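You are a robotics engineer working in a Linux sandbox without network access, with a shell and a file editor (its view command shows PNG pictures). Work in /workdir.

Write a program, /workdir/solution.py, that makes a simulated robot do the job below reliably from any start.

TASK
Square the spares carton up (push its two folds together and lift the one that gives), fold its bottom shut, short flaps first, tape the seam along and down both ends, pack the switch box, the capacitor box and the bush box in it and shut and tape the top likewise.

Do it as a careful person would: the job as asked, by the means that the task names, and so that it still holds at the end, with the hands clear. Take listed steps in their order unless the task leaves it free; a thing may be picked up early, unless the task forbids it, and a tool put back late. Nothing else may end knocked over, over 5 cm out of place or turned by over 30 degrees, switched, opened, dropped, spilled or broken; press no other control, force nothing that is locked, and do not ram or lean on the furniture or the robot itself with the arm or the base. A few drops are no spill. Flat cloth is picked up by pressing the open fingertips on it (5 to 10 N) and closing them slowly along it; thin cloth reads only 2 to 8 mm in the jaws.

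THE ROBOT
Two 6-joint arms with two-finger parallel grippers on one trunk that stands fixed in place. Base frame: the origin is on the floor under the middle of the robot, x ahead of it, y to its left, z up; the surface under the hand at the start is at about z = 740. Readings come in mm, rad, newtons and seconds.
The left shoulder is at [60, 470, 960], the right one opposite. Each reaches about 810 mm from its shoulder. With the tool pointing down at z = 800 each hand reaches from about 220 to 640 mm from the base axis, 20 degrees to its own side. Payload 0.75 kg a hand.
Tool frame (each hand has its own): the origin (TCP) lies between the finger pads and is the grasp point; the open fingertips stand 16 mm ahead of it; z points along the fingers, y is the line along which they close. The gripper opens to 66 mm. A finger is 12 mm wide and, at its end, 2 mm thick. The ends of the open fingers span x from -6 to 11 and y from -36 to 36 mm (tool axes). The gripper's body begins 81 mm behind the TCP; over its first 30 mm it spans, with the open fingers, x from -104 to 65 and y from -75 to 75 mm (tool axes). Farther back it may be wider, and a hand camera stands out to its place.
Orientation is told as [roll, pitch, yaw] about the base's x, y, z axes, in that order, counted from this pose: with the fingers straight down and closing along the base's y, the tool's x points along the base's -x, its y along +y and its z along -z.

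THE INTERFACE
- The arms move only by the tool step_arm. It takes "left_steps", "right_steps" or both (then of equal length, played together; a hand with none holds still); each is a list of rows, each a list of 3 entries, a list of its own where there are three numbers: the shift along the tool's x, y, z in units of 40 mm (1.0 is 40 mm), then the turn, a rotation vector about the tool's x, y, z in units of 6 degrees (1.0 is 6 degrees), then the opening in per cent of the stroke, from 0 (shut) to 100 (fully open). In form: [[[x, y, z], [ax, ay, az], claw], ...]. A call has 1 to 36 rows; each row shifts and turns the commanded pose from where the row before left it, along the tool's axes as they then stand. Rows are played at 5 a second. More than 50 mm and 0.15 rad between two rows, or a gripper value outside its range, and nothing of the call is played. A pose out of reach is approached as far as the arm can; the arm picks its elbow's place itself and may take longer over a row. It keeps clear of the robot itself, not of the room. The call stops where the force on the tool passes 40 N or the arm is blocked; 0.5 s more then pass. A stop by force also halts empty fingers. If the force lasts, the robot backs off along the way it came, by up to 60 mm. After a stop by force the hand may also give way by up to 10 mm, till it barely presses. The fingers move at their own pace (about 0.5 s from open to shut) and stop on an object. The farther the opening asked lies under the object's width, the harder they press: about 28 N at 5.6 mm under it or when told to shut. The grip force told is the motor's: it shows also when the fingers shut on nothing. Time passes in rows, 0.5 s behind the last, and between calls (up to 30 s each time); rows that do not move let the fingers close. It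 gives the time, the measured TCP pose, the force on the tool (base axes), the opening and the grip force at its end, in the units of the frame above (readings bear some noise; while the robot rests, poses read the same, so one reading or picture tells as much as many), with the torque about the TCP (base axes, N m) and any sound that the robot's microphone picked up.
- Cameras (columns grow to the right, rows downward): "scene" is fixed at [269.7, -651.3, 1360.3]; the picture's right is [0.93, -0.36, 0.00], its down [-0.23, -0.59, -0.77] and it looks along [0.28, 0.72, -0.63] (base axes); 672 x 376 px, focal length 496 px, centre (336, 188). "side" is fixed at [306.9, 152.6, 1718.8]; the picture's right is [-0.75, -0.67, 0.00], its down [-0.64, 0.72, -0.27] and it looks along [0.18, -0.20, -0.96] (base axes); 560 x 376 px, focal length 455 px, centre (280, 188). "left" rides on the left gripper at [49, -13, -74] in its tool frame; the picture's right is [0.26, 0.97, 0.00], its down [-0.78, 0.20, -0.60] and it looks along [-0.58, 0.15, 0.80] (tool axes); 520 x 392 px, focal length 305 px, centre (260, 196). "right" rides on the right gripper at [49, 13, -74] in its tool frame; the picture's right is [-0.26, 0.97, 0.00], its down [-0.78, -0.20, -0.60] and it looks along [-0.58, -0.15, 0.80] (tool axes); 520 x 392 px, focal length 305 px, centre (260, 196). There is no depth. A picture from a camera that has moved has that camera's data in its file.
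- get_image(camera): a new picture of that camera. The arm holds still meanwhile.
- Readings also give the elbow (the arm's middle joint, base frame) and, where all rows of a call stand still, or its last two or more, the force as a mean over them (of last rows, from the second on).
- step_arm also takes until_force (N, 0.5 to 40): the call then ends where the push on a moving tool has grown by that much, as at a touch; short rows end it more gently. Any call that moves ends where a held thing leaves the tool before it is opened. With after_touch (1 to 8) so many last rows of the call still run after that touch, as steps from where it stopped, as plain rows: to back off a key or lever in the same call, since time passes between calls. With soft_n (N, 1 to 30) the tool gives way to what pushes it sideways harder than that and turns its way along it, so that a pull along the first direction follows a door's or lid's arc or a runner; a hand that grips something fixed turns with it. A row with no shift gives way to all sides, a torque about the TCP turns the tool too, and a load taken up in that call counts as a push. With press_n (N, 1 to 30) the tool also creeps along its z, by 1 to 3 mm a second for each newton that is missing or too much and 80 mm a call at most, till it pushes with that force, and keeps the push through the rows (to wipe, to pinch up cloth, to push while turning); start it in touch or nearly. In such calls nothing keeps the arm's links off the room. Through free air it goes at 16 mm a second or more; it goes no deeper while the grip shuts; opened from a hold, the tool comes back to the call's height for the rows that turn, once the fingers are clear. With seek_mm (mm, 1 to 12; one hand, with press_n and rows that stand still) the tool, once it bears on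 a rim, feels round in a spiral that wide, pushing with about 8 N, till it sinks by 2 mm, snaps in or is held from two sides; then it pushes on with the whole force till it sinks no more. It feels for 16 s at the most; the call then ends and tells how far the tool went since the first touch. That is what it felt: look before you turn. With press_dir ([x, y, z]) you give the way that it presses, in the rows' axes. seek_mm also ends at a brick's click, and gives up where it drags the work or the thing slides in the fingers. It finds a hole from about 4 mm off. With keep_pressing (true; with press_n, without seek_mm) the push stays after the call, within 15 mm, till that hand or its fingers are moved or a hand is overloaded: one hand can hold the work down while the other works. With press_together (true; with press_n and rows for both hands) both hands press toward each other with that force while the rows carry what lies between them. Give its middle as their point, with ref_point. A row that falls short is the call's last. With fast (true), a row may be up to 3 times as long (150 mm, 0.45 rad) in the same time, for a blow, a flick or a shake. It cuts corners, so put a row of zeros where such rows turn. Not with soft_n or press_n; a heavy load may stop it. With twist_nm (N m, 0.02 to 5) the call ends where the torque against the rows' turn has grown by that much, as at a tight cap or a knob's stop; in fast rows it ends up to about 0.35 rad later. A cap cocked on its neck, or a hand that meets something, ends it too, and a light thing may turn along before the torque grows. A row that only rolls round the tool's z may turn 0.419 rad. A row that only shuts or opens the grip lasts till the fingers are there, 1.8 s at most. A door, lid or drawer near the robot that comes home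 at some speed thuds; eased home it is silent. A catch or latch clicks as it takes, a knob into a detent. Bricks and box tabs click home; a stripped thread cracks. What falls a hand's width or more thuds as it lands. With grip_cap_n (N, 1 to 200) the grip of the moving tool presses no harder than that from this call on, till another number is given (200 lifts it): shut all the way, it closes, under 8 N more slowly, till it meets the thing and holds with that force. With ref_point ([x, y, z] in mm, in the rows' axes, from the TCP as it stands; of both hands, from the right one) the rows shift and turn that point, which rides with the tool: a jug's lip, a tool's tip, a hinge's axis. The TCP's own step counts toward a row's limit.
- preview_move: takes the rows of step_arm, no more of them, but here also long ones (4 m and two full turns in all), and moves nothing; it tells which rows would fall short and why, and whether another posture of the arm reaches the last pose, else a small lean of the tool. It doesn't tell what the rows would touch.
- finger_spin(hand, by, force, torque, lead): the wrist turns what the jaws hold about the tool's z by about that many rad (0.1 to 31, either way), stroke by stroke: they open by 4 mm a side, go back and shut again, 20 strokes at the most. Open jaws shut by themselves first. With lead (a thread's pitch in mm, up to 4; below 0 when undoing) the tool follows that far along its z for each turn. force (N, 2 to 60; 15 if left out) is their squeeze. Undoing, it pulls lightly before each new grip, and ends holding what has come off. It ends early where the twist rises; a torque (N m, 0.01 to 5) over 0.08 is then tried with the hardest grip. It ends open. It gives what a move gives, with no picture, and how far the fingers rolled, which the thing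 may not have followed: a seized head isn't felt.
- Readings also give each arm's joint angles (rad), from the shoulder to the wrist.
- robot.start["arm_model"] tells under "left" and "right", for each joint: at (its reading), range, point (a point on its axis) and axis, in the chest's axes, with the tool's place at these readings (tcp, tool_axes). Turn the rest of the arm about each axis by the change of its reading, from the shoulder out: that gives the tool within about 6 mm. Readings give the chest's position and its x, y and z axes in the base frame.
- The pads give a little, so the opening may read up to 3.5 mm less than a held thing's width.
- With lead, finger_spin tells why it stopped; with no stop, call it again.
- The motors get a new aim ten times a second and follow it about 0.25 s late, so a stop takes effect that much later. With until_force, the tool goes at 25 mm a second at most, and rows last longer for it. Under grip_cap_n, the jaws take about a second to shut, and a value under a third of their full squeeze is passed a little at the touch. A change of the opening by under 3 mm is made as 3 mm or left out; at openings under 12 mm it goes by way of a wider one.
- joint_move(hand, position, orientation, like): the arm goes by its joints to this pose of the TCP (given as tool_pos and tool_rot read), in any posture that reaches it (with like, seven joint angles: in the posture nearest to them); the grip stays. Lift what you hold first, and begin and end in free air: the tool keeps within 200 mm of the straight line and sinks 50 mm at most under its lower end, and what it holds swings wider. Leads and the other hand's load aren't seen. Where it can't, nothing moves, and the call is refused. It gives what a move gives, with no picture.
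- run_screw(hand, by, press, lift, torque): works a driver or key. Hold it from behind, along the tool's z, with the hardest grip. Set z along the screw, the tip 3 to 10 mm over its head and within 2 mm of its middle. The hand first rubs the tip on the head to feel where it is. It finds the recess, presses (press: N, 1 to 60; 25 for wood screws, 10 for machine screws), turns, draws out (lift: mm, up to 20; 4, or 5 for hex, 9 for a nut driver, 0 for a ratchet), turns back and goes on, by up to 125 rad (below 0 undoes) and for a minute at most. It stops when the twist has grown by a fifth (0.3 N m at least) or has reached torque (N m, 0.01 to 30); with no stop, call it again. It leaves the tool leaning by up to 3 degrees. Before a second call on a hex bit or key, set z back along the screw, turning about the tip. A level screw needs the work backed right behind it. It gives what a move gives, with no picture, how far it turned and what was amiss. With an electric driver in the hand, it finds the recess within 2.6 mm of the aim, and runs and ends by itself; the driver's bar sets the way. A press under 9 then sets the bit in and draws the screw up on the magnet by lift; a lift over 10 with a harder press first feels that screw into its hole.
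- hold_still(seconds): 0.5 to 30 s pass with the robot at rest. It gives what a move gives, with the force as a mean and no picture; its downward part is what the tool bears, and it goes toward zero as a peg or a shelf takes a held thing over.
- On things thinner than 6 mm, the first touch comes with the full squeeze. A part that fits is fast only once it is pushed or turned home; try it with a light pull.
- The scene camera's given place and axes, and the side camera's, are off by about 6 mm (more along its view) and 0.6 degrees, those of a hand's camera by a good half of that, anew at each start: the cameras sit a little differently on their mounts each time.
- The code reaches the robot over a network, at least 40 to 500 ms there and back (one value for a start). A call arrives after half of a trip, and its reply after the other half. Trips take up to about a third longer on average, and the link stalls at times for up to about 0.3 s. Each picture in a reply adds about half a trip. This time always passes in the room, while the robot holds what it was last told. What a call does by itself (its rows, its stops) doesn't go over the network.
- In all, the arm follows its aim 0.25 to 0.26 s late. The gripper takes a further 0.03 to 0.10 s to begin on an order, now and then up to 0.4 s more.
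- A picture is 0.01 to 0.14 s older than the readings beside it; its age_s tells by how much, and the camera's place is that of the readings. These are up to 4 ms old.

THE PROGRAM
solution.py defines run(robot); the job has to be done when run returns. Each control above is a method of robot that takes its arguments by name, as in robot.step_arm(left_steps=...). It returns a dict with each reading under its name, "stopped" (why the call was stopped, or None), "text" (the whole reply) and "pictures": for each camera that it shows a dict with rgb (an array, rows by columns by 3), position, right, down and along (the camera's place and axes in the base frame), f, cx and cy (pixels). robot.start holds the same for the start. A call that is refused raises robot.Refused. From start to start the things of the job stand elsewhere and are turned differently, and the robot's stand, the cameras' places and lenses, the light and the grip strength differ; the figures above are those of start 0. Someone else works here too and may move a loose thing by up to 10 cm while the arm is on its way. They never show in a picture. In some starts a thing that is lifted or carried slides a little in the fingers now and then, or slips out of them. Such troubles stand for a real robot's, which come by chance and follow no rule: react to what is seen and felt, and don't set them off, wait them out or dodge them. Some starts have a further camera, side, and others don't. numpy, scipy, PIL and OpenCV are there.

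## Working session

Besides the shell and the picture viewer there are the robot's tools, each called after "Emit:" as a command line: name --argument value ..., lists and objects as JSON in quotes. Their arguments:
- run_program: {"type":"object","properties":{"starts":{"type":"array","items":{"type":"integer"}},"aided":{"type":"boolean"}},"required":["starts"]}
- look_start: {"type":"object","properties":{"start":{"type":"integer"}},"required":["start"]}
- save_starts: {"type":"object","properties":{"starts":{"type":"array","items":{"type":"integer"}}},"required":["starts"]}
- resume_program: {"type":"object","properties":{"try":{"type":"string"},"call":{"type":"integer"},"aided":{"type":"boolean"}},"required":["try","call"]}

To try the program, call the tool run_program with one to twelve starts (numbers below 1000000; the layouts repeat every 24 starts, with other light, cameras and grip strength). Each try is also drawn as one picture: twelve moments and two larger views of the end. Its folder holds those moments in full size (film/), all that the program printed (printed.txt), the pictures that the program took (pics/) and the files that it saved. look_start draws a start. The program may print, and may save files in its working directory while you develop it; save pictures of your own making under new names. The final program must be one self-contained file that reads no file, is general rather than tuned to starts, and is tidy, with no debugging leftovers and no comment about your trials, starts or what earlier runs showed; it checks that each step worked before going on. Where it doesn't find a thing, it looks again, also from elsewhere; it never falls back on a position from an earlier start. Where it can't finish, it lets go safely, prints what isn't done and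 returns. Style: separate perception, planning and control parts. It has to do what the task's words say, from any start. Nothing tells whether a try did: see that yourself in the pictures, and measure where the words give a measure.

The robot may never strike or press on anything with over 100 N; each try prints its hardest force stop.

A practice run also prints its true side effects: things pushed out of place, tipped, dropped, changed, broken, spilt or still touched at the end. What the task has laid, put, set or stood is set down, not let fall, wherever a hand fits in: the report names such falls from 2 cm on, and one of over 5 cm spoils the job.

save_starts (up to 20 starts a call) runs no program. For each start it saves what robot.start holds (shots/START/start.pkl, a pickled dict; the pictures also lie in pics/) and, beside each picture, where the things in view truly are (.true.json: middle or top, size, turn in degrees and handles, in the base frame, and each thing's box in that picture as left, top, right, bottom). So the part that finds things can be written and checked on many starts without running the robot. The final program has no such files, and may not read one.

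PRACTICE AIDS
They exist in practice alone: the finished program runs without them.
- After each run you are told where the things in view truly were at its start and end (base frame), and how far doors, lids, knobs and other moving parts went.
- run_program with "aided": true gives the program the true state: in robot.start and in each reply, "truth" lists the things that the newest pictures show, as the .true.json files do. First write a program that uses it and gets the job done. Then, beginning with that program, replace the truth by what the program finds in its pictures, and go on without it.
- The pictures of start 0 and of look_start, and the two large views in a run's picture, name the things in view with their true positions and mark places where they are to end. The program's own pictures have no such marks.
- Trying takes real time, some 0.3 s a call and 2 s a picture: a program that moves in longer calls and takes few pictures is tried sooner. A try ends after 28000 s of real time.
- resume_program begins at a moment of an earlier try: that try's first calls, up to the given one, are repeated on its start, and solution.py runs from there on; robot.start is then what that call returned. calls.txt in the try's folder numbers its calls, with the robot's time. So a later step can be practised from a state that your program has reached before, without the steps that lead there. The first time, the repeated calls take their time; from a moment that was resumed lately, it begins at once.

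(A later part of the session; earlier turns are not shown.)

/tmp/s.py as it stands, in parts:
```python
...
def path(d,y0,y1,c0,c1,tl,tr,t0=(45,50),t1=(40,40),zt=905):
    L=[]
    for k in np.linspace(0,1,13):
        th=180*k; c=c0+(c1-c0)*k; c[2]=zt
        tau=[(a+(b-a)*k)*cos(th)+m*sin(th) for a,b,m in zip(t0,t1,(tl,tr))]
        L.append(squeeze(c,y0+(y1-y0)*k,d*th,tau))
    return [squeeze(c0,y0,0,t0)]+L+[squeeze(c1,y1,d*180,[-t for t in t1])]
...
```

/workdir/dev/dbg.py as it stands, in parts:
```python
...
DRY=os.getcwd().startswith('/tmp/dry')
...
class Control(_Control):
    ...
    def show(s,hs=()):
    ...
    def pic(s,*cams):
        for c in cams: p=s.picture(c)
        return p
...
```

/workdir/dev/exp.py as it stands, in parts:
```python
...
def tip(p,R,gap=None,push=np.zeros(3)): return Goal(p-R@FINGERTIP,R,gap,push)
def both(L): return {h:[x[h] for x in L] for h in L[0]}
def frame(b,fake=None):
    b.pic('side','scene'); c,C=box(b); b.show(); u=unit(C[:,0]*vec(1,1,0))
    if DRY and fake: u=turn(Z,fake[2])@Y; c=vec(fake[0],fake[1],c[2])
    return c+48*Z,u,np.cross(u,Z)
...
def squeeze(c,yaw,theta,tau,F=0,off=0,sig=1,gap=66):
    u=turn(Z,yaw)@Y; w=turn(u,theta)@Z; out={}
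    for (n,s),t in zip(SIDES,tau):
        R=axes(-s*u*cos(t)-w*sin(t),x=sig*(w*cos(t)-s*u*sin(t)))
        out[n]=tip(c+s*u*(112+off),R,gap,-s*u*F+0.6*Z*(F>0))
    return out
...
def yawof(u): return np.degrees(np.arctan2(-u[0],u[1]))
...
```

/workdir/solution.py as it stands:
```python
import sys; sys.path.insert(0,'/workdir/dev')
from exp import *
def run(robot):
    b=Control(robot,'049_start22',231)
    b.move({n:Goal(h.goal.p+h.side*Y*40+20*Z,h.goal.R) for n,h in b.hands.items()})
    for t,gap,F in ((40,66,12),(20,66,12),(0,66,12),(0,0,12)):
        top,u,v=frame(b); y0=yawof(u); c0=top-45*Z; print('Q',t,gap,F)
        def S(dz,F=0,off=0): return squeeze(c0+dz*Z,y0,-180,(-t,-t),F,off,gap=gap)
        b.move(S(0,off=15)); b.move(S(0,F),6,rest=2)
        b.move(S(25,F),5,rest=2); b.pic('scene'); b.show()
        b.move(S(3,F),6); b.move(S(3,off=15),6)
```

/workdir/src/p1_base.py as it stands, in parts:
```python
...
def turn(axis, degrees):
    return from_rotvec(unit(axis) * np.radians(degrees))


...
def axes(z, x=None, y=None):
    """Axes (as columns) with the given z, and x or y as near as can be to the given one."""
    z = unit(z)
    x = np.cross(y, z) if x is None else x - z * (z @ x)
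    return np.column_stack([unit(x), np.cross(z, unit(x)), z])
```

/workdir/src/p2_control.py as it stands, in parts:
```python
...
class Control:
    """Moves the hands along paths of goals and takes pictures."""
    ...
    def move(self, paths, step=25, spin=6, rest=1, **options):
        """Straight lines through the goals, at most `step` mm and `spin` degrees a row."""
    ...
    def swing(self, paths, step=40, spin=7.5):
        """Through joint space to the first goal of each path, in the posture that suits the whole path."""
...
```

Emit:
resume_program --try "049_start22" --call 231 --aided true

```text
start 22: the program ran to its end; ended at 652 s after 33 calls; force stops 0; side effects: work shorts was pushed out of place; picture: runs/051_start22/film.png
truly, at the start (base frame, mm): spares carton middle [452.0, 30.0, 742.0], turned -90.0 degrees; switch box middle [537.0, 285.0, 762.0], turned -87.0 degrees; spares carton inside top [410.0, 30.0, 818.0], turned -90.0 degrees; capacitor box middle [367.0, 285.0, 761.0], turned -93.0 degrees; bush box middle [452.0, 285.0, 759.0], turned -90.0 degrees; spares tray middle [452.0, 285.0, 746.0], turned -90.0 degrees; spares carton back bottom flap middle [366.0, -120.0, 751.0], turned to 0.0 degrees (shut 90.0, open 0.0); spares carton front bottom flap middle [366.0, 30.0, 742.0], turned to 0.0 degrees (shut 90.0, open 0.0); spares carton left bottom flap middle [370.0, 65.0, 748.0], turned to 0.0 degrees (shut 90.0, open 0.0); spares carton back wall middle [452.0, -120.0, 751.0], turned to 178.0 degrees (shut 90.0, open 0.0); spares carton left wall middle [452.0, 65.0, 748.0], turned to 2.0 degrees (shut 90.0, open 0.0); spares carton back top flap middle [539.0, -120.0, 751.0], turned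 to 0.0 degrees (shut 90.0, open 0.0); spares carton front top flap middle [539.0, 30.0, 742.0], turned to 0.0 degrees (shut 90.0, open 0.0); spares carton left top flap middle [535.0, 65.0, 748.0], turned to 0.0 degrees (shut 90.0, open 0.0); leaflet middle [742.0, -45.0, 873.0], turned -90.0 degrees; red tape gun middle [472.0, -375.0, 769.0], turned 0.0 degrees
truly, at the end (base frame, mm): spares carton middle [285.0, -21.0, 864.0], turned -77.0 degrees; switch box middle [537.0, 285.0, 762.0], turned -87.0 degrees; spares carton inside top [360.0, -4.0, 906.0], turned -77.0 degrees; capacitor box middle [367.0, 285.0, 761.0], turned -93.0 degrees; bush box middle [452.0, 285.0, 759.0], turned -90.0 degrees; spares carton right wall middle [386.0, -116.0, 864.0], turned to 87.4 degrees (shut 90.0, open 0.0); spares carton left wall middle [336.0, 102.0, 864.0], turned to 87.4 degrees (shut 90.0, open 0.0); spares carton left bottom flap middle [343.0, 64.0, 908.0], turned to 89.7 degrees (shut 90.0, open 0.0); spares carton right bottom flap middle [378.0, -79.0, 908.0], turned to 89.7 degrees (shut 90.0, open 0.0); spares carton right top flap middle [385.0, -116.0, 782.0], turned to 0.1 degrees (shut 90.0, open 0.0); spares carton left top flap middle [336.0, 102.0, 782.0], turned to -0.2 degrees (shut 90.0, open 0.0); spares carton front bottom flap middle [322.0, -13.0, 912.0], turned to 89.8 degrees (shut 90.0, open 0.0); spares carton back bottom flap middle [399.0, -2.0, 912.0], turned to 90.0 degrees (shut 90.0, open 0.0); spares carton back wall middle [436.0, 7.0, 864.0], turned to 92.6 degrees (shut 90.0, open 0.0); spares carton back top flap middle [435.0, 6.0, 778.0], turned to 1.4 degrees (shut 90.0, open 0.0); spares tray middle [452.0, 285.0, 746.0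], turned -90.0 degrees
truly, parts that move: spares carton back bottom flap turns from 90 (shut) to 0 (open) degrees: 0 at the start, 0 to 90.3 on the way, 90 at the end; spares carton front bottom flap turns from 90 (shut) to 0 (open) degrees: 0 at the start, 0 to 90 on the way, 89.8 at the end; spares carton left bottom flap turns from 90 (shut) to 0 (open) degrees: 0 at the start, 0 to 90 on the way, 89.7 at the end; spares carton back wall turns from 90 (shut) to 0 (open) degrees: 178 at the start, 92.6 to 178 on the way, 92.6 at the end; spares carton left wall turns from 90 (shut) to 0 (open) degrees: 2 at the start, 2 to 87.4 on the way, 87.4 at the end; spares carton back top flap turns from 90 (shut) to 0 (open) degrees: 0 at the start, -0.5 to 6.2 on the way, 1.4 at the end; spares carton front top flap turns from 90 (shut) to 0 (open) degrees: 0 at the start, 0 to 0 on the way, 0 at the end; spares carton left top flap turns from 90 (shut) to 0 (open) degrees: 0 at the start, -0.2 to 0 on the way, -0.2 at the end
```

```bash
cd /workdir; cat runs/051*/log.txt | cut -c1-200 | sed 's/ a87.*T/ T/'
```

```text
#232 614s |l [380 164 935] e[0 0 0] F[3 -1 -2] |r [379 -165 936] e[-1 -1 0] F[2 2 -2] || [365 -4 864] y2 w[0 0 -100] T[- -0 -0 0]
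#234 614s || [365 -4 864] y2 w[0 0 -100] T[- -0 -0 0]
Q 40 66 12
#235 616s |l [359 134 876] e[0 0 -1] F[0 1 2] |r [370 -146 878] e[-1 -2 1] F[0 -1 0] || [365 -4 864] y2 w[0 0 -100] T[- -0 -0 0]
#236 618s |l [365 125 874] e[5 6 -3] F[-5 17 1] |r [375 -136 877] e[4 -8 0] F[-2 -18 1] || [361 -7 864] y5 w[0 0 -100] T[- -0 -0 0]
#237 620s |l [364 125 898] e[4 5 -4] F[-2 16 -2] |r [376 -136 900] e[5 -7 -2] F[0 -16 -3] || [361 -7 864] y5 w[1 0 -100] T[- -0 -0 0]
#238 620s || [361 -7 864] y5 w[1 0 -100] T[- -0 -0 0]
#239 622s |l [366 125 880] e[6 5 -1] F[0 14 2] |r [378 -137 881] e[7 -8 1] F[2 -14 2] || [361 -8 864] y5 w[0 0 -100] T[- -0 -0 0]
#240 624s |l [359 134 880] e[-1 -1 0] F[3 -1 -2] |r [369 -145 881] e[-2 -1 1] F[1 2 -2] || [360 -7 864] y6 w[0 0 -100] T[- -0 -0 0]
#242 624s || [360 -7 864] y6 w[0 0 -100] T[- -0 -0 0]
Q 20 66 12
#243 626s |l [345 133 872] e[0 -1 -1] F[0 -1 2] |r [372 -151 873] e[-3 -2 0] F[-2 0 1] || [360 -7 864] y6 w[0 0 -100] T[- -0 -0 0]
#244 628s |l [352 125 870] e[5 6 -3] F[-5 19 1] |r [379 -140 872] e[6 -7 0] F[-2 -17 2] || [362 -9 864] y9 w[0 0 -100] T[- -0 -0 0]
#245 630s |l [354 124 895] e[7 5 -3] F[-2 17 -3] |r [381 -141 897] e[8 -7 0] F[3 -15 -2] || [363 -9 864] y8 w[0 0 -100] T[- -0 -0 0]
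#246 630s || [363 -9 864] y8 w[0 0 -100] T[- -0 -0 0]
#247 632s |l [353 124 872] e[6 5 -3] F[-4 18 2] |r [380 -141 876] e[7 -7 0] F[0 -18 1] || [362 -10 864] y9 w[0 0 -100] T[- -0 -0 0]
#248 634s |l [344 134 874] e[-1 0 -1] F[2 -1 -2] |r [372 -150 873] e[-3 -2 -2] F[2 2 -2] || [361 -9 864] y10 w[0 0 -100] T[- -0 -0 0]
#250 634s || [361 -9 864] y10 w[0 0 -100] T[- -0 -0 0]
Q 0 66 12
#251 636s |l [337 132 865] e[-1 0 -2] F[0 0 1] |r [384 -151 869] e[-1 -1 2] F[-2 0 2] || [361 -9 864] y10 w[0 0 -100] T[- -0 -0 0]
#252 638s |l [342 120 868] e[2 2 1] F[-6 18 6] |r [389 -140 870] e[7 -5 3] F[0 -15 2] || [369 -9 864] y11 w[0 0 -100] T[- 3 -0 0]
#253 640s |l [341 119 890] e[1 1 -2] F[-2 13 -3] |r [389 -142 892] e[6 -7 0] F[6 -12 -4] || [368 -10 886] y11 w[0 0 -100] T[- 1 -0 0]
#254 640s || [368 -10 886] y11 w[0 0 -100] T[- 1 -0 0]
#255 642s |l [341 119 869] e[1 2 -1] F[-6 16 2] |r [389 -141 872] e[6 -6 2] F[2 -15 2] || [369 -9 865] y11 w[1 -1 -100] T[- 1 -0 0]
#256 643s |l [336 131 866] e[-1 -1 -3] F[2 -1 -3] |r [384 -152 871] e[-2 -2 1] F[1 1 0] || [361 -8 864] y11 w[0 0 -100] T[- 1 -0 0]
#258 643s || [361 -8 864] y11 w[0 0 -100] T[- 1 -0 0]
Q 0 0 12
#259 645s |l [335 133 866] e[0 1 -1] F[1 0 2] |r [387 -150 868] e[-1 -1 1] F[-3 0 3] || [361 -8 864] y11 w[0 0 -100] T[- 1 -0 0]
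#260 647s |l [339 120 868] e[1 3 1] F[-7 19 4] |r [388 -138 870] e[3 -4 3] F[2 -17 3] || [368 -8 864] y11 w[0 0 -100] T[- 2 -0 0]
#261 649s |l [336 119 890] e[-2 1 -2] F[-2 13 -4] |r [388 -139 892] e[3 -5 0] F[5 -12 -4] || [366 -8 886] y12 w[0 1 -100] T[- 1 -0 0]
#262 649s || [366 -8 886] y12 w[0 1 -100] T[- 1 -0 0]
#263 651s |l [333 117 868] e[-4 0 -2] F[-6 16 2] |r [389 -139 872] e[4 -5 2] F[2 -16 2] || [365 -9 865] y13 w[0 -1 -100] T[- 1 -0 0]
#264 652s |l [333 131 868] e[-2 -1 -2] F[1 -2 -2] |r [386 -150 871] e[-2 -2 1] F[2 0 0] || [361 -7 864] y12 w[0 0 -100] T[- 1 -0 0]
```

```bash
cd /workdir
cat runs/018*/solution.py; cut -c1-220 runs/018*/log.txt | head -40; cat runs/011*/solution.py; cut -c1-200 runs/011*/log.txt | head -40; grep -n "def at\b\|def own\|def at(" -A3 dev/lib.py dev/lib2.py
```

```text
import sys; sys.path.insert(0,'/workdir/dev')
from lib2 import *
def run(robot):
    b=resume(robot,'011_start22',65)
    c,C,yaw=look(b)
    C0=np.column_stack([Y,Z,X]); C=rot(Z,yaw)@C0; c[2]=815
    P=lambda c,C,claw,back=0:pinch(c,C,claw,back,12,30,90)
    b.mv(**{h:(b.pose(h)[0]+A(0,0,110),b.pose(h)[1],70) for h in ('left','right')})
    c1=A(370,-20,875)
    W=[P(c+40*Z,C,0)]
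    for k in np.linspace(0,1,7)[1:]:
        W.append(P((c+40*Z)*(1-k)+k*c1+25*Z*np.sin(np.pi*k),rot(Z,yaw*(1-k))@rot(Y,90*k)@C0,0))
    W0=[P(c+100*Z,C,70,60),P(c,C,70,60),P(c,C,70)]
    for h in ('left','right'): b.jump(h,path(W0+W)[h])
    b.mv(**path(W0[1:]),mm=15,hold=1); b.pic('scene')
    b.mv(**P(c,C,0),hold=3); print(b.r['left_opening'],b.r['right_opening'])
    b.mv(**path(W),mm=20,deg=5); print('Q',b.q('left'),b.q('right')); look(b)
    C1=rot(Y,90)@C0; c1[2]=862
    b.mv(**P(c1,C1,0),mm=8,hold=1)
    b.mv(**P(c1,C1,70),hold=2)
    P=lambda c,C,claw,back=0:pinch(c,C,claw,back,3,0,90)
    b.mv(**P(c1,C1,70),hold=1)
    b.mv(**P(c1,C1,0),hold=3)
    c1[2]=878; c2=A(395,-85,878)
    b.mv(**path([P(c1+(c2-c1)*k,rot(Z,45*k)@C1,0) for k in np.linspace(0,1,6)]),mm=20,deg=5); print('Q',b.q('left'),b.q('right')); look(b)
    C2=rot(Z,45)@C1; c2[2]=862
    b.mv(**P(c2,C2,0),mm=8,hold=1)
    b.mv(**P(c2,C2,70),hold=2)
    b.mv(**P(c2,C2,70,55))
    c,C,yaw=look(b)
   box [461.7 -58.3 818.3] yaw -0.8 w [100.   -1.5  -0.4]
#68 |l [448 102 865] e[ -2   3 -11] F[-1  0 -2] |r [ 456 -296  979] e[  2   1 -11] F[ 0  0 -2] || [462, -62, 742] y-91 t0 w92.8 B[1 0 0 -0] T[1 0 -0 0]
Q jump left [ 1.4  0.5  1.8 -1.5  1.3  2.3] margin 0.43 took 3.8 None
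#69 |l [316  52 953] e[ 2  0 -4] F[ 1 -3 -2] || [462, -62, 742] y-91 t0 w92.8 B[1 0 0 -0] T[1 0 -0 0]
Q jump right [ 1.4  0.2  2.2 -1.6  1.3  2.5] margin 0.26 took 3.5 None
#70 |r [ 313 -165  955] e[ 2 -1 -2] F[ 1  2 -2] || [462, -62, 742] y-91 t0 w92.8 B[1 0 0 -0] T[1 0 -0 0]
#71 |l [372  52 848] e[-2  0  3] F[0 3 2] |r [ 368 -165  847] e[-2  0  2] F[-1 -2  2] || [462, -62, 742] y-91 t0 w92.8 B[1 0 0 -0] T[1 0 -0 0]
#73 |l [382  62 848] e[ 8 10  3] F[-1  6  2] |r [ 376 -177  847] e[  6 -11   2] F[-2 -7  4] || [471, -62, 742] y-91 t0 w90.4 B[1 0 1 2] T[1 0 -0 0]
2.4 2.4
#74 |l [406  93 975] e[ 6  5 10] F[-2  4  4] |r [ 400 -132  967] e[ 0 -3  2] F[-4 -4 -1] || [300, -28, 865] y-92 t86 w91.7 B[1 0 1 1] T[13 0 -0 0]
Q [0.8 0.7 0.8 0.1 1.7 0.8] [0.7 0.6 1.1 0.1 1.7 0.7]
   box [376.8 -28.  871. ] yaw -1.1 w [  7.7  -4.7 -99.6]
#77 |l [409  93 970] e[ 9  4 18] F[ 5 -2 14] |r [ 403 -132  959] e[ 3 -4  7] F[ 0 -4  3] || [299, -30, 863] y-92 t88 w92.5 B[1 0 -0 2] T[18 0 -0 0]
#78 |l [403  89 959] e[3 1 7] F[1 0 2] |r [ 402 -129  956] e[ 2 -1  4] F[-1  0  0] || [301, -25, 864] y-92 t90 w92.0 B[1 0 -0 1] T[3 0 -0 0]
#79 |l [371  88 947] e[ 1  0 -5] F[ 4 -5  0] |r [ 372 -128  946] e[ 2  1 -6] F[3 4 0] || [301, -25, 864] y-92 t90 w92.0 B[1 0 -0 1] T[3 0 -0 0]
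#80 |l [373  92 946] e[ 3  3 -6] F[ 1  0 -1] |r [ 372 -132  946] e[ 2 -3 -6] F[ 0 -1  1] || [302, -26, 864] y-92 t90 w92.0 B[1 0 0 4] T[3 0 -0 0]
#81 |l [318  -6 970] e[-1  3  2] F[-4  7 -2] |r [ 473 -166  970] e[ 1 -4  2] F[-3 -5 -1] || [342, -142, 890] y-47 t92 w91.2 B[1 0 -2 2] T[3 0 -0 0]
Q [1.1 0.7 0.8 0.1 1.6 1.8] [ 0.6  0.6  0.9 -0.   1.6 -0.1]
   box [398. -89. 888.] yaw 43.2 w [  -2.    -1.9 -100. ]
#84 |l [319  -7 956] e[0 1 4] F[0 0 1] |r [ 475 -166  958] e[ 4 -4  6] F[ 0 -2  2] || [345, -143, 877] y-47 t92 w91.0 B[1 0 -2 2] T[3 0 -0 0]
#85 |l [319  -8 956] e[1 1 4] F[-2  5 -1] |r [ 474 -163  956] e[ 3 -1  4] F[0 0 2] || [343, -143, 864] y-47 t90 w88.7 B[1 0 -1 1] T[3 0 -0 0]
#86 |l [ 318   -7 1011] e[-2  0  4] F[-4  6 -1] |r [ 474 -162 1009] e[ 0 -3  2] F[-5 -4 -2] || [343, -143, 864] y-47 t90 w88.7 B[1 0 -1 1] T[3 0 -0 0]
   box [399.8 -91.7 864. ] yaw 42.8 w [   0.    0. -100.]
import sys; sys.path.insert(0,'/workdir/dev')
from lib import *
def run(robot):
    b=Bot(robot,'/workdir/runs/010_start22/st/51.pkl'); b.want=dict(b.cmd)
    RL=lambda t:axes(A(0,-sd(t),-cd(t)),x=Y)
    RR=lambda t:axes(A(0,sd(t),-cd(t)),x=-Y)
    def wait(t): b.call('hold_still',seconds=t); b.note(b.r); b.show([])
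    b.pic('scene')
    b.mv(left=at(A(452,100,760),RL(30)),right=at(A(452,-280,850),RR(0)))
    wait(2);wait(10)
    b.mv(left=at(A(452,64,742),RL(50),F=-2*Z))
    def sq(As,F=1,yl=50):
        L=[at(A(452,yl+8,742),RL(45+min(19,max(0,a-90)*0.7)),F=-2*Z) for a in As]
        R=[at(A(452,yl-226-150*cd(a),735+150*sd(a)),RR(0),F=F*Y) for a in As]
        b.mv(left=L,right=R,hold=2,mm=12,deg=4)
    def free():
        b.mv(left=at(A(452,90,760),RL(40)),right=at(A(452,-300,870),RR(0))); wait(5)
    sq([45,60,75,90]); wait(10); sq([75,60,45]); free()
    sq([45,60,75,90,105,120,134]); sq([120,105,90,75,60,45]); free()
    b.pic('scene')
#53 |l [451 109 766] e[-1  1 -7] F[ 3 -2 -2] |r [ 451 -282  856] e[ -1  -2 -10] F[ 0  0 -2] || [462, -60, 742] y-90 t0 w95.1 B[1 0 0 -0] T[1 0 -0 0]
#54 || [462, -60, 742] y-90 t0 w92.8 B[1 0 0 -0] T[1 0 -0 0]
#55 || [462, -60, 742] y-90 t0 w92.8 B[1 0 0 -0] T[1 0 -0 0]
#56 |l [460  82 764] e[ 8  5 12] F[-8 12 16] || [462, -60, 742] y-90 t0 w92.8 B[1 0 0 -0] T[1 0 -0 0]
#57 |l [460  79 763] e[ 8 10 10] F[-7 13 16] |r [ 454 -175  904] e[2 1 3] F[-3 -4  0] || [462, -60, 742] y-90 t0 w92.8 B[1 0 0 -0] T[1 0 -0 0]
#58 || [462, -60, 742] y-90 t0 w92.8 B[1 0 0 -0] T[1 0 -0 0]
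#59 |l [460  77 763] e[ 8  8 10] F[-5 10 13] |r [ 453 -276  851] e[ 1  6 -6] F[ 3  2 -1] || [462, -60, 742] y-90 t0 w92.8 B[1 0 0 -0] T[1 0 -0 0]
#60 |l [451  99 766] e[-1 -1 -6] F[ 4 -2 -2] |r [ 455 -297  880] e[ 3  3 -6] F[ 3  2 -1] || [462, -60, 742] y-90 t0 w92.8 B[1 0 0 -0] T[1 0 -0 0]
#61 || [462, -60, 742] y-90 t0 w92.8 B[1 0 0 -0] T[1 0 -0 0]
#62 |l [467  79 766] e[15  7 17] F[-4  9 20] |r [458 -74 865] e[ 6 -3  6] F[-4 -7  3] || [461, -63, 743] y-91 t1 w135.0 B[1 0 0 -0] T[1 0 -0 0]
#63 |l [463  73 763] e[11  4 10] F[0 2 9] |r [ 453 -277  851] e[ 1  5 -6] F[ 4  2 -1] || [462, -62, 742] y-91 t0 w92.8 B[1 0 0 -0] T[1 0 -0 0]
#64 |l [451  98 766] e[-1 -2 -6] F[ 3 -2 -4] |r [ 455 -296  879] e[ 3  4 -7] F[ 3  3 -1] || [462, -62, 742] y-91 t0 w92.8 B[1 0 0 -0] T[1 0 -0 0]
#65 || [462, -62, 742] y-91 t0 w92.8 B[1 0 0 -0] T[1 0 -0 0]
dev/lib.py:126:def at(p,R,off=(0,0,16),claw=None):
dev/lib.py-127-    q=np.array(p,float)-R@np.array(off,float)
dev/lib.py-128-    return (q,R) if claw is None else (q,R,claw)
dev/lib.py-129-KP=np.array([85,254,259,51,330,50.]); MASS=np.array([0.387,0.01,0.27,0.75])
--
dev/lib.py:152:def at(p,R,off=(0,0,16),claw=None,F=(0,0,0)): return (np.array(p,float)-R@np.array(off,float),R,claw,F)
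dev/lib.py-153-def brief(s,hs):
dev/lib.py-154-    t=f"#{s.n}"
dev/lib.py-155-    for h in hs:
```

```bash
cd /workdir; grep -n "def pinch" -A10 dev/lib2.py; cat runs/010*/solution.py;  cut -c1-200 runs/010*/log.txt | head -40; cat runs/009*/solution.py; cut -c1-200 runs/009*/log.txt | head -30
```

```text
64:def pinch(c,C,claw,back=0,lean=30,dv=-10):
65-    """both hands on the short bottom flaps; C = (u,v,w)"""
66-    u,v,w=C.T; z=w*cd(lean)-v*sd(lean)
67-    return {h:(c+s*u*108.5-w*95+v*dv-z*back,axes(z,y=u),claw) for h,s in (('left',1),('right',-1))}
68-def track(h,poses,q):
69-    """joint angles along a path of poses, and its least margin"""
70-    m=9; Q=[]
71-    for i,w in enumerate(poses):
72-        a=poses[max(0,i-1)]
73-        for k in (0.25,0.5,0.75,1):
74-            qs,room=ARM[h].iks(a[0]+(w[0]-a[0])*k,a[1]@Rv(rv(a[1].T@w[1])*k))
--
90:def pinch(c,C,claw,back=0,lean=30,dv=-10,dw=95):
91-    u,v,w=C.T; z=w*cd(lean)-v*sd(lean)
92-    return {h:(c+s*u*108.5-w*dw+v*dv-z*back,axes(z,y=u),claw) for h,s in (('left',1),('right',-1))}
93-def last_pose(run,n):
94-    while not os.path.exists(f:=f'/workdir/runs/{run}/st/{n}.pkl') or 'left_tool_pos' not in (r:=pickle.load(open(f,'rb'))['r']): n-=1
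95-    return r
96-def resume(robot,run,n):
97-    class Wrap:
98-        start={**last_pose(run,n),**{k:v for k,v in robot.start.items() if k!='pictures'}}
99-        def __getattr__(s,k): return getattr(robot,k)
100-    b=Bot(Wrap(),f'/workdir/runs/{run}/st/{n}.pkl'); b.want=dict(b.cmd); b.last=b.r; return b
import sys; sys.path.insert(0,'/workdir/dev')
from lib import *
def run(robot):
    b=Bot(robot,'/workdir/runs/009_start22/st/31.pkl'); b.want=dict(b.cmd)
    RL=lambda t:axes(A(0,-sd(t),-cd(t)),x=Y)
    RR=lambda t:axes(A(0,sd(t),-cd(t)),x=-Y)
    def sq(As,F=1,yl=58):
        L=[at(A(452,yl+6,742),RL(20+min(44,max(0,a-60)*0.7)),F=-2*Z) for a in As]
        R=[at(A(452,yl-226-150*cd(a),735+150*sd(a)),RR(0),F=F*Y) for a in As]
        b.mv(left=L,right=R,hold=2,mm=12,deg=4)
    sq([35]);sq([25]);sq([15])
    b.call('hold_still',seconds=5); b.note(b.r); b.show([])
    sq([30,45,60,75,90])
    b.call('hold_still',seconds=20); b.note(b.r); b.show([])
    sq([75]);sq([60]);sq([45]);sq([30]);sq([15])
    sq([30,45,60,75,90,105,120,132]); b.pic('scene')
    b.call('hold_still',seconds=20); b.note(b.r); b.show([])
    sq([120,105,90]);sq([75]);sq([60]);sq([45]);sq([30])
    b.call('hold_still',seconds=5); b.note(b.r); b.show([])
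#32 |l [453  73 759] e[1 4 2] F[-4  4  3] |r [ 453 -284  838] e[1 7 1] F[1 1 0] || [459, -52, 742] y-89 t0 w47.4 B[0 0 0 -] T[1 0 -0 0]
#33 |l [453  73 759] e[1 4 2] F[-3  4  2] |r [ 455 -297  819] e[3 7 4] F[0 1 2] || [459, -52, 742] y-89 t0 w47.4 B[0 0 0 -] T[1 0 -0 0]
#34 |l [453  73 759] e[1 4 2] F[-3  5  2] |r [ 457 -302  796] e[ 5 11  6] F[0 2 4] || [459, -52, 742] y-89 t0 w47.4 B[0 0 0 -] T[1 0 -0 0]
#35 || [459, -52, 742] y-89 t0 w47.4 B[0 0 0 -] T[1 0 -0 0]
#36 |l [455  72 763] e[ 3 -2  9] F[-2  2  8] |r [ 453 -168  904] e[1 0 3] F[-3 -3 -1] || [461, -55, 743] y-88 t1 w90.2 B[0 0 0 -] T[1 0 -0 0]
#37 || [461, -55, 743] y-88 t1 w90.7 B[0 0 0 -] T[1 0 -0 0]
#38 |l [453  72 761] e[1 0 5] F[-3  1  3] |r [ 455 -203  896] e[3 4 0] F[5 2 3] || [461, -55, 742] y-88 t0 w77.5 B[0 0 0 -] T[1 0 -0 0]
#39 |l [453  72 759] e[1 3 2] F[-3  4  7] |r [ 456 -242  880] e[ 4  2 -1] F[3 1 2] || [461, -54, 742] y-88 t0 w61.5 B[0 0 0 -] T[1 0 -0 0]
#40 |l [453  72 759] e[1 3 2] F[-4  3  5] |r [ 456 -273  855] e[ 4  1 -2] F[ 4 -1  2] || [461, -53, 742] y-88 t0 w45.9 B[0 0 0 -] T[1 0 -0 0]
#41 |l [453  72 759] e[1 3 2] F[-2  3  4] |r [ 455 -291  830] e[3 7 4] F[0 1 2] || [460, -53, 742] y-88 t0 w37.5 B[0 0 0 -] T[1 0 -0 0]
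#42 |l [453  72 759] e[1 3 2] F[-2  4  4] |r [ 460 -307  799] e[8 6 9] F[-1 -1  9] || [461, -52, 742] y-88 t0 w29.7 B[0 0 0 -] T[1 0 -0 0]
#43 |l [461  79 767] e[ 9  0 18] F[-9 10 24] |r [457 -70 869] e[ 5 -3  7] F[-5 -6  1] || [462, -62, 743] y-90 t1 w135.0 B[0 0 0 -] T[1 0 -0 0]
#45 || [462, -62, 744] y-90 t1 w135.0 B[0 0 0 -0] T[1 0 -0 0]
#46 |l [458  75 765] e[ 6  0 11] F[-2  4 12] |r [ 451 -162  894] e[-1  6 -6] F[ 4  4 -1] || [462, -61, 742] y-90 t0 w101.4 B[0 0 0 -0] T[1 0 -0 0]
#47 |l [458  72 767] e[ 6 -1 11] F[-1  0  8] |r [ 451 -201  890] e[-1  6 -6] F[ 5  2 -1] || [462, -61, 742] y-90 t0 w90.6 B[0 0 0 -0] T[1 0 -0 0]
#48 |l [458  68 769] e[ 6 -2 12] F[-2  2  6] |r [ 452 -237  875] e[ 0  6 -6] F[ 3  2 -1] || [462, -61, 742] y-90 t0 w79.9 B[0 0 0 -0] T[1 0 -0 0]
#49 |l [458  67 769] e[ 6 -2 12] F[-1  1  6] |r [ 453 -268  852] e[ 1  6 -5] F[ 3  2 -1] || [462, -61, 742] y-90 t0 w79.8 B[0 0 0 -0] T[1 0 -0 0]
#50 |l [458  67 769] e[ 6 -2 12] F[1 0 7] |r [ 455 -291  831] e[3 7 5] F[0 1 1] || [462, -61, 742] y-90 t0 w79.7 B[0 0 0 -0] T[1 0 -0 0]
#51 || [462, -61, 742] y-90 t0 w79.6 B[0 0 0 -0] T[1 0 -0 0]
import sys; sys.path.insert(0,'/workdir/dev')
from lib import *
def run(robot):
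    b=Bot(robot,'/workdir/runs/008_start22/st/5.pkl'); b.want=dict(b.cmd)
    RL=lambda t:axes(A(0,-sd(t),-cd(t)),x=Y)
    RR=lambda t:axes(A(0,sd(t),-cd(t)),x=-Y)
    def two(yl,pr,F,tl=20,tr=10,**k):
        pl=A(452,yl,743); pr=A(452,*pr); u=unit(pl-pr)*F
        b.mv(left=at(pl,RL(tl),F=-u*A(1,1,0)-2*Z),right=at(pr,RR(tr),F=u),hold=2,**k)
    b.pic('right','left')
    for tl,tr in ((20,10),(10,0),(5,-10),(5,-20),(20,-20),(35,-20),(35,0),(35,20),(35,40),(10,40)):
        print(tl,tr)
        two(100,(-274,820),20,tl,tr,mm=6,deg=3)
        if b.truth['left wall']['now']>10: break
    else: return
    b.pic('scene')
    def sq(a,F=2,yl=60):
        two(yl+6,(yl-226-150*cd(a),735+150*sd(a)),F,tl=20+max(0,a-30)*0.5,tr=0,mm=10,deg=4)
    for a in (60,75,90): sq(a)
    b.pic('scene')
    for a in (75,60,45,90,105,120): sq(a)
    b.pic('scene')
    for a in (105,90,75,60,45): sq(a)
    b.pic('scene')
20 10
#8 |l [450 105 760] e[-2  0  2] F[-7 22  4] |r [ 453 -271  831] e[ 1  6 -5] F[  3 -16   2] || [452, -14, 763] y-89 t11 w2.1 B[-0 0 0 -] T[0 0 0 -]
10 0
#9 |l [450 100 761] e[-2 -2  2] F[-4 21  1] |r [ 453 -271  837] e[1 3 1] F[ -2 -17   3] || [453, -17, 765] y-89 t12 w2.1 B[-0 0 0 -] T[0 0 -0 -]
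5 -10
#10 |l [449  99 762] e[-3 -3  3] F[-5 21  2] |r [ 454 -269  837] e[2 2 1] F[  0 -18   4] || [453, -18, 764] y-89 t12 w2.1 B[-0 0 0 -] T[0 0 -0 -]
5 -20
#11 |l [449  98 762] e[-3 -3  3] F[-4 20  3] |r [ 454 -268  837] e[2 1 2] F[ -2 -20   3] || [453, -18, 765] y-88 t12 w2.1 B[-0 0 0 -] T[0 0 -0 -]
20 -20
#12 |l [450  99 760] e[-2 -6  2] F[ 0 18  8] |r [ 454 -268  837] e[2 0 2] F[ -1 -20   4] || [453, -19, 765] y-89 t12 w2.0 B[-0 0 0 -] T[0 0 -0 -]
35 -20
#13 |l [451  99 762] e[ -1 -10   6] F[ 1 17  7] |r [ 453 -268  837] e[1 1 2] F[ -2 -20   5] || [453, -19, 766] y-89 t12 w2.0 B[-0 0 0 -] T[0 0 -0 -]
35 0
#14 |l [450  98 762] e[ -2 -11   6] F[ 0 16  7] |r [ 453 -260  837] e[ 1 14  1] F[  5 -13   6] || [452, -23, 743] y-89 t1 w32.3 B[-0 0 0 -] T[1 0 -0 -]
#16 |l [458  84 762] e[6 9 5] F[-6 10  9] |r [ 455 -248  871] e[  3  -7 -10] F[ 2 -2 -2] || [458, -38, 744] y-90 t1 w49.2 B[-0 0 0 -] T[1 0 -0 0]
#17 |l [461  80 763] e[9 3 9] F[-1  8  8] |r [ 456 -210  898] e[ 4 -5  2] F[-3 -5  2] || [459, -43, 744] y-90 t2 w69.4 B[-0 0 0 -] T[1 0 -0 0]
#18 |l [462  82 764] e[10  4 11] F[0 6 8] |r [ 456 -169  907] e[ 4 -3  6] F[-3 -4  4] || [459, -44, 745] y-90 t2 w86.2 B[-0 0 0 -] T[2 0 -0 0]
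#20 |l [460  79 763] e[8 3 8] F[-2  4 11] |r [ 454 -201  894] e[ 2  4 -2] F[3 0 3] || [458, -45, 742] y-88 t0 w74.2 B[0 0 0 -] T[1 0 -0 0]
#21 |l [458  78 762] e[6 3 6] F[0 4 9] |r [ 455 -239  877] e[ 3  2 -4] F[3 1 2] || [458, -45, 742] y-88 t0 w58.3 B[0 0 0 -] T[1 0 -0 0]
#22 |l [454  76 760] e[2 3 3] F[-2  4  3] |r [ 454 -270  853] e[ 2  2 -4] F[4 0 0] || [455, -47, 742] y-88 t0 w43.8 B[0 0 0 -] T[1 0 -0 0]
#23 |l [460  78 765] e[ 8  0 11] F[0 4 8] |r [ 453 -167  903] e[ 1 -1  2] F[-4 -4  1] || [459, -49, 742] y-89 t0 w88.4 B[0 0 0 -] T[1 0 -0 0]
#24 |l [461  80 765] e[ 9  1 13] F[1 5 9] |r [ 453 -126  899] e[1 1 3] F[-4 -5  0] || [460, -50, 742] y-89 t0 w104.3 B[0 0 0 -] T[1 0 -0 0]
#25 |l [463  83 769] e[11  3 19] F[-7 12 23] |r [453 -91 884] e[1 0 3] F[-4 -6  1] || [458, -55, 742] y-90 t0 w122.0 B[0 0 0 -] T[1 0 -0 0]
#27 |l [460  80 764] e[ 8  1 13] F[-1  3 12] |r [ 449 -122  888] e[-3  5 -8] F[4 3 0] || [459, -51, 742] y-90 t0 w108.4 B[0 0 0 -] T[1 0 -0 0]
#28 |l [456  76 764] e[ 4 -3 11] F[-1  2 10] |r [ 450 -160  894] e[-2  6 -7] F[4 3 0] || [459, -52, 742] y-89 t0 w94.5 B[0 0 0 -] T[1 0 -0 0]
#29 |l [455  73 763] e[ 3 -4  8] F[ 1 -1  7] |r [ 450 -198  889] e[-2  7 -7] F[4 3 0] || [459, -52, 742] y-89 t0 w80.3 B[0 0 0 -] T[1 0 -0 0]
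#30 |l [452  72 762] e[ 0 -3  5] F[0 0 7] |r [ 452 -234  876] e[ 0  7 -4] F[3 2 0] || [459, -52, 742] y-89 t0 w65.7 B[0 0 0 -] T[1 0 -0 0]
#31 |l [450  73 760] e[-2 -1  3] F[-4  2  3] |r [ 454 -266  854] e[ 2  6 -3] F[4 1 0] || [458, -51, 742] y-89 t0 w50.3 B[0 0 0 -] T[1 0 -0 0]
```

```bash
cd /workdir; cat >> dev/exp.py <<'E'
def slide(b,fr,c1,y1,F=6,t0=(45,50),t1=(40,40),h=-40):
    top,u,v=fr; y0=yawof(u); c0=top+h*Z; c1=vec(c1[0],c1[1],c0[2])
    def P(k,F=0,off=0,up=0): return squeeze(c0+(c1-c0)*k+up*Z,y0+(y1-y0)*k,0,[x+(y-x)*k for x,y in zip(t0,t1)],F,off,sig=-1)
    L=[P(k,F) for k in np.linspace(0,1,7)]; A=[P(0,off=20,up=60),P(0,off=18)]
    b.swing(both(A+L)); b.move(A[1]); b.keep['check']=False; b.move(L[0],6); b.move(both(L[1:]),14); b.move(both([P(1,off=20),P(1,off=35,up=20)]),12); b.keep['check']=True
def laydown(b,fr,c1,F=11,rho=65):
    top,u,v=fr; c0=top-48*Z; y0=yawof(u); c1=vec(c1[0],c1[1],815)
    def P(c,yaw,th,F=0,off=0):
        C=turn(Z,yaw)@turn(Y,th); g=c+C@vec(-45,0,14); x=C@turn(Y,-rho)@-Z; u=C[:,1]
        return {n:tip(g+s*u*(112+off),axes(-s*u,x=x),26,-s*u*F+0.6*Z*(F>0)) for n,s in SIDES}
    L=[P(c0,y0,0,F)]+[P(vec(*(c0+(c1-c0)*k)[:2],740+22+max(123*cos(90*k)+75*sin(90*k),125-40*k)),y0*(1-k),90*k,F) for k in np.linspace(0,1,7)]
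    A=[P(c0+25*Z,y0,0,off=40),P(c0,y0,0,off=15)]; E=[P(c1+10*Z,0,90,F),P(c1-2*Z,0,90,F),P(c1,0,90,off=15),P(c1+50*Z,0,90,off=50)]
    b.swing(both(A+L+E)); b.move(A[1]); b.keep['check']=False; b.move(L[0],6,rest=2); b.move(L[1],10); b.pic('scene'); b.show()
    b.move(both(L[2:]+E[:1]),15); b.pic('scene'); b.show(); b.move(E[1],5); b.move(both(E[2:]),12); b.keep['check']=True
def standup(b,c0,y0,c1,z1,y1=0):
    c0=vec(c0[0],c0[1],815); c1=vec(c1[0],c1[1],z1)
    def P(c,yaw,th,gap,back=0,F=0):
        C=turn(Z,yaw)@turn(Y,th); z=C@vec(cos(12),0,-sin(12))
        return {n:Goal(c+C@vec(-90,s*108.5,30)-z*back,axes(z,y=C[:,1]),gap,F*Z) for n,s in SIDES}
    far=z1-740
    L=[P(vec(*(c0+(c1-c0)*k)[:2],740+22+max(75*cos(90*k)+far*sin(90*k),75+(far-75)*k+15)),y0+(y1-y0)*k,90*k,0,F=0.6) for k in np.linspace(0,1,7)]
    A=[P(c0+90*Z,y0,0,50,65),P(c0,y0,0,50,65),P(c0,y0,0,50)]; E=[P(c1-2*Z,y1,90,0),P(c1,y1,90,40),P(c1+85*Z,y1,90,40)]
    b.swing(both(A+L+E)); b.move(both(A[1:]),15); b.pic('left','right'); b.keep['check']=False; b.move(P(c0,y0,0,0),rest=3); b.move(both(L),20,5); b.pic('scene'); b.show()
    b.move(E[0],7); b.move(E[1],rest=2); b.move(E[2]); b.keep['check']=True
E
cat > solution.py <<'E'
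import sys; sys.path.insert(0,'/workdir/dev')
from exp import *
def fake(b,c,yaw,th):
    if DRY: C=turn(Z,yaw)@turn(Y,th); b.keep['fake']=(vec(*c),C@np.column_stack([Y,X,-Z]))
def run(robot):
    b=Control(robot,'049_start22',217)
    slide(b,frame(b),(420,-25),0); fake(b,(420,-25,864),0,0)
    laydown(b,frame(b,(420,-25,0)),(460,-25)); fake(b,(460,-25,815),0,90)
    top,u,v=frame(b,(460,-25,0)); standup(b,top,yawof(u),(370,0),789)
    frame(b)
E
python3 tools/dry.py 049_start22 217
```

```text
#219 #220 #221 #222 #223 #224 #226 #227 #228 #229 #230 #231 #232 #233 #234 #235 #237 
Q 238 r.rail|right top flap:-1 r.finger|front top flap:-1 l.finger|left wall:-1 r.finger|right wall:-1 l.finger|left top flap:-1
#238 #239 #242 #243 #244 #245 #246 #247 #249 took 59
```

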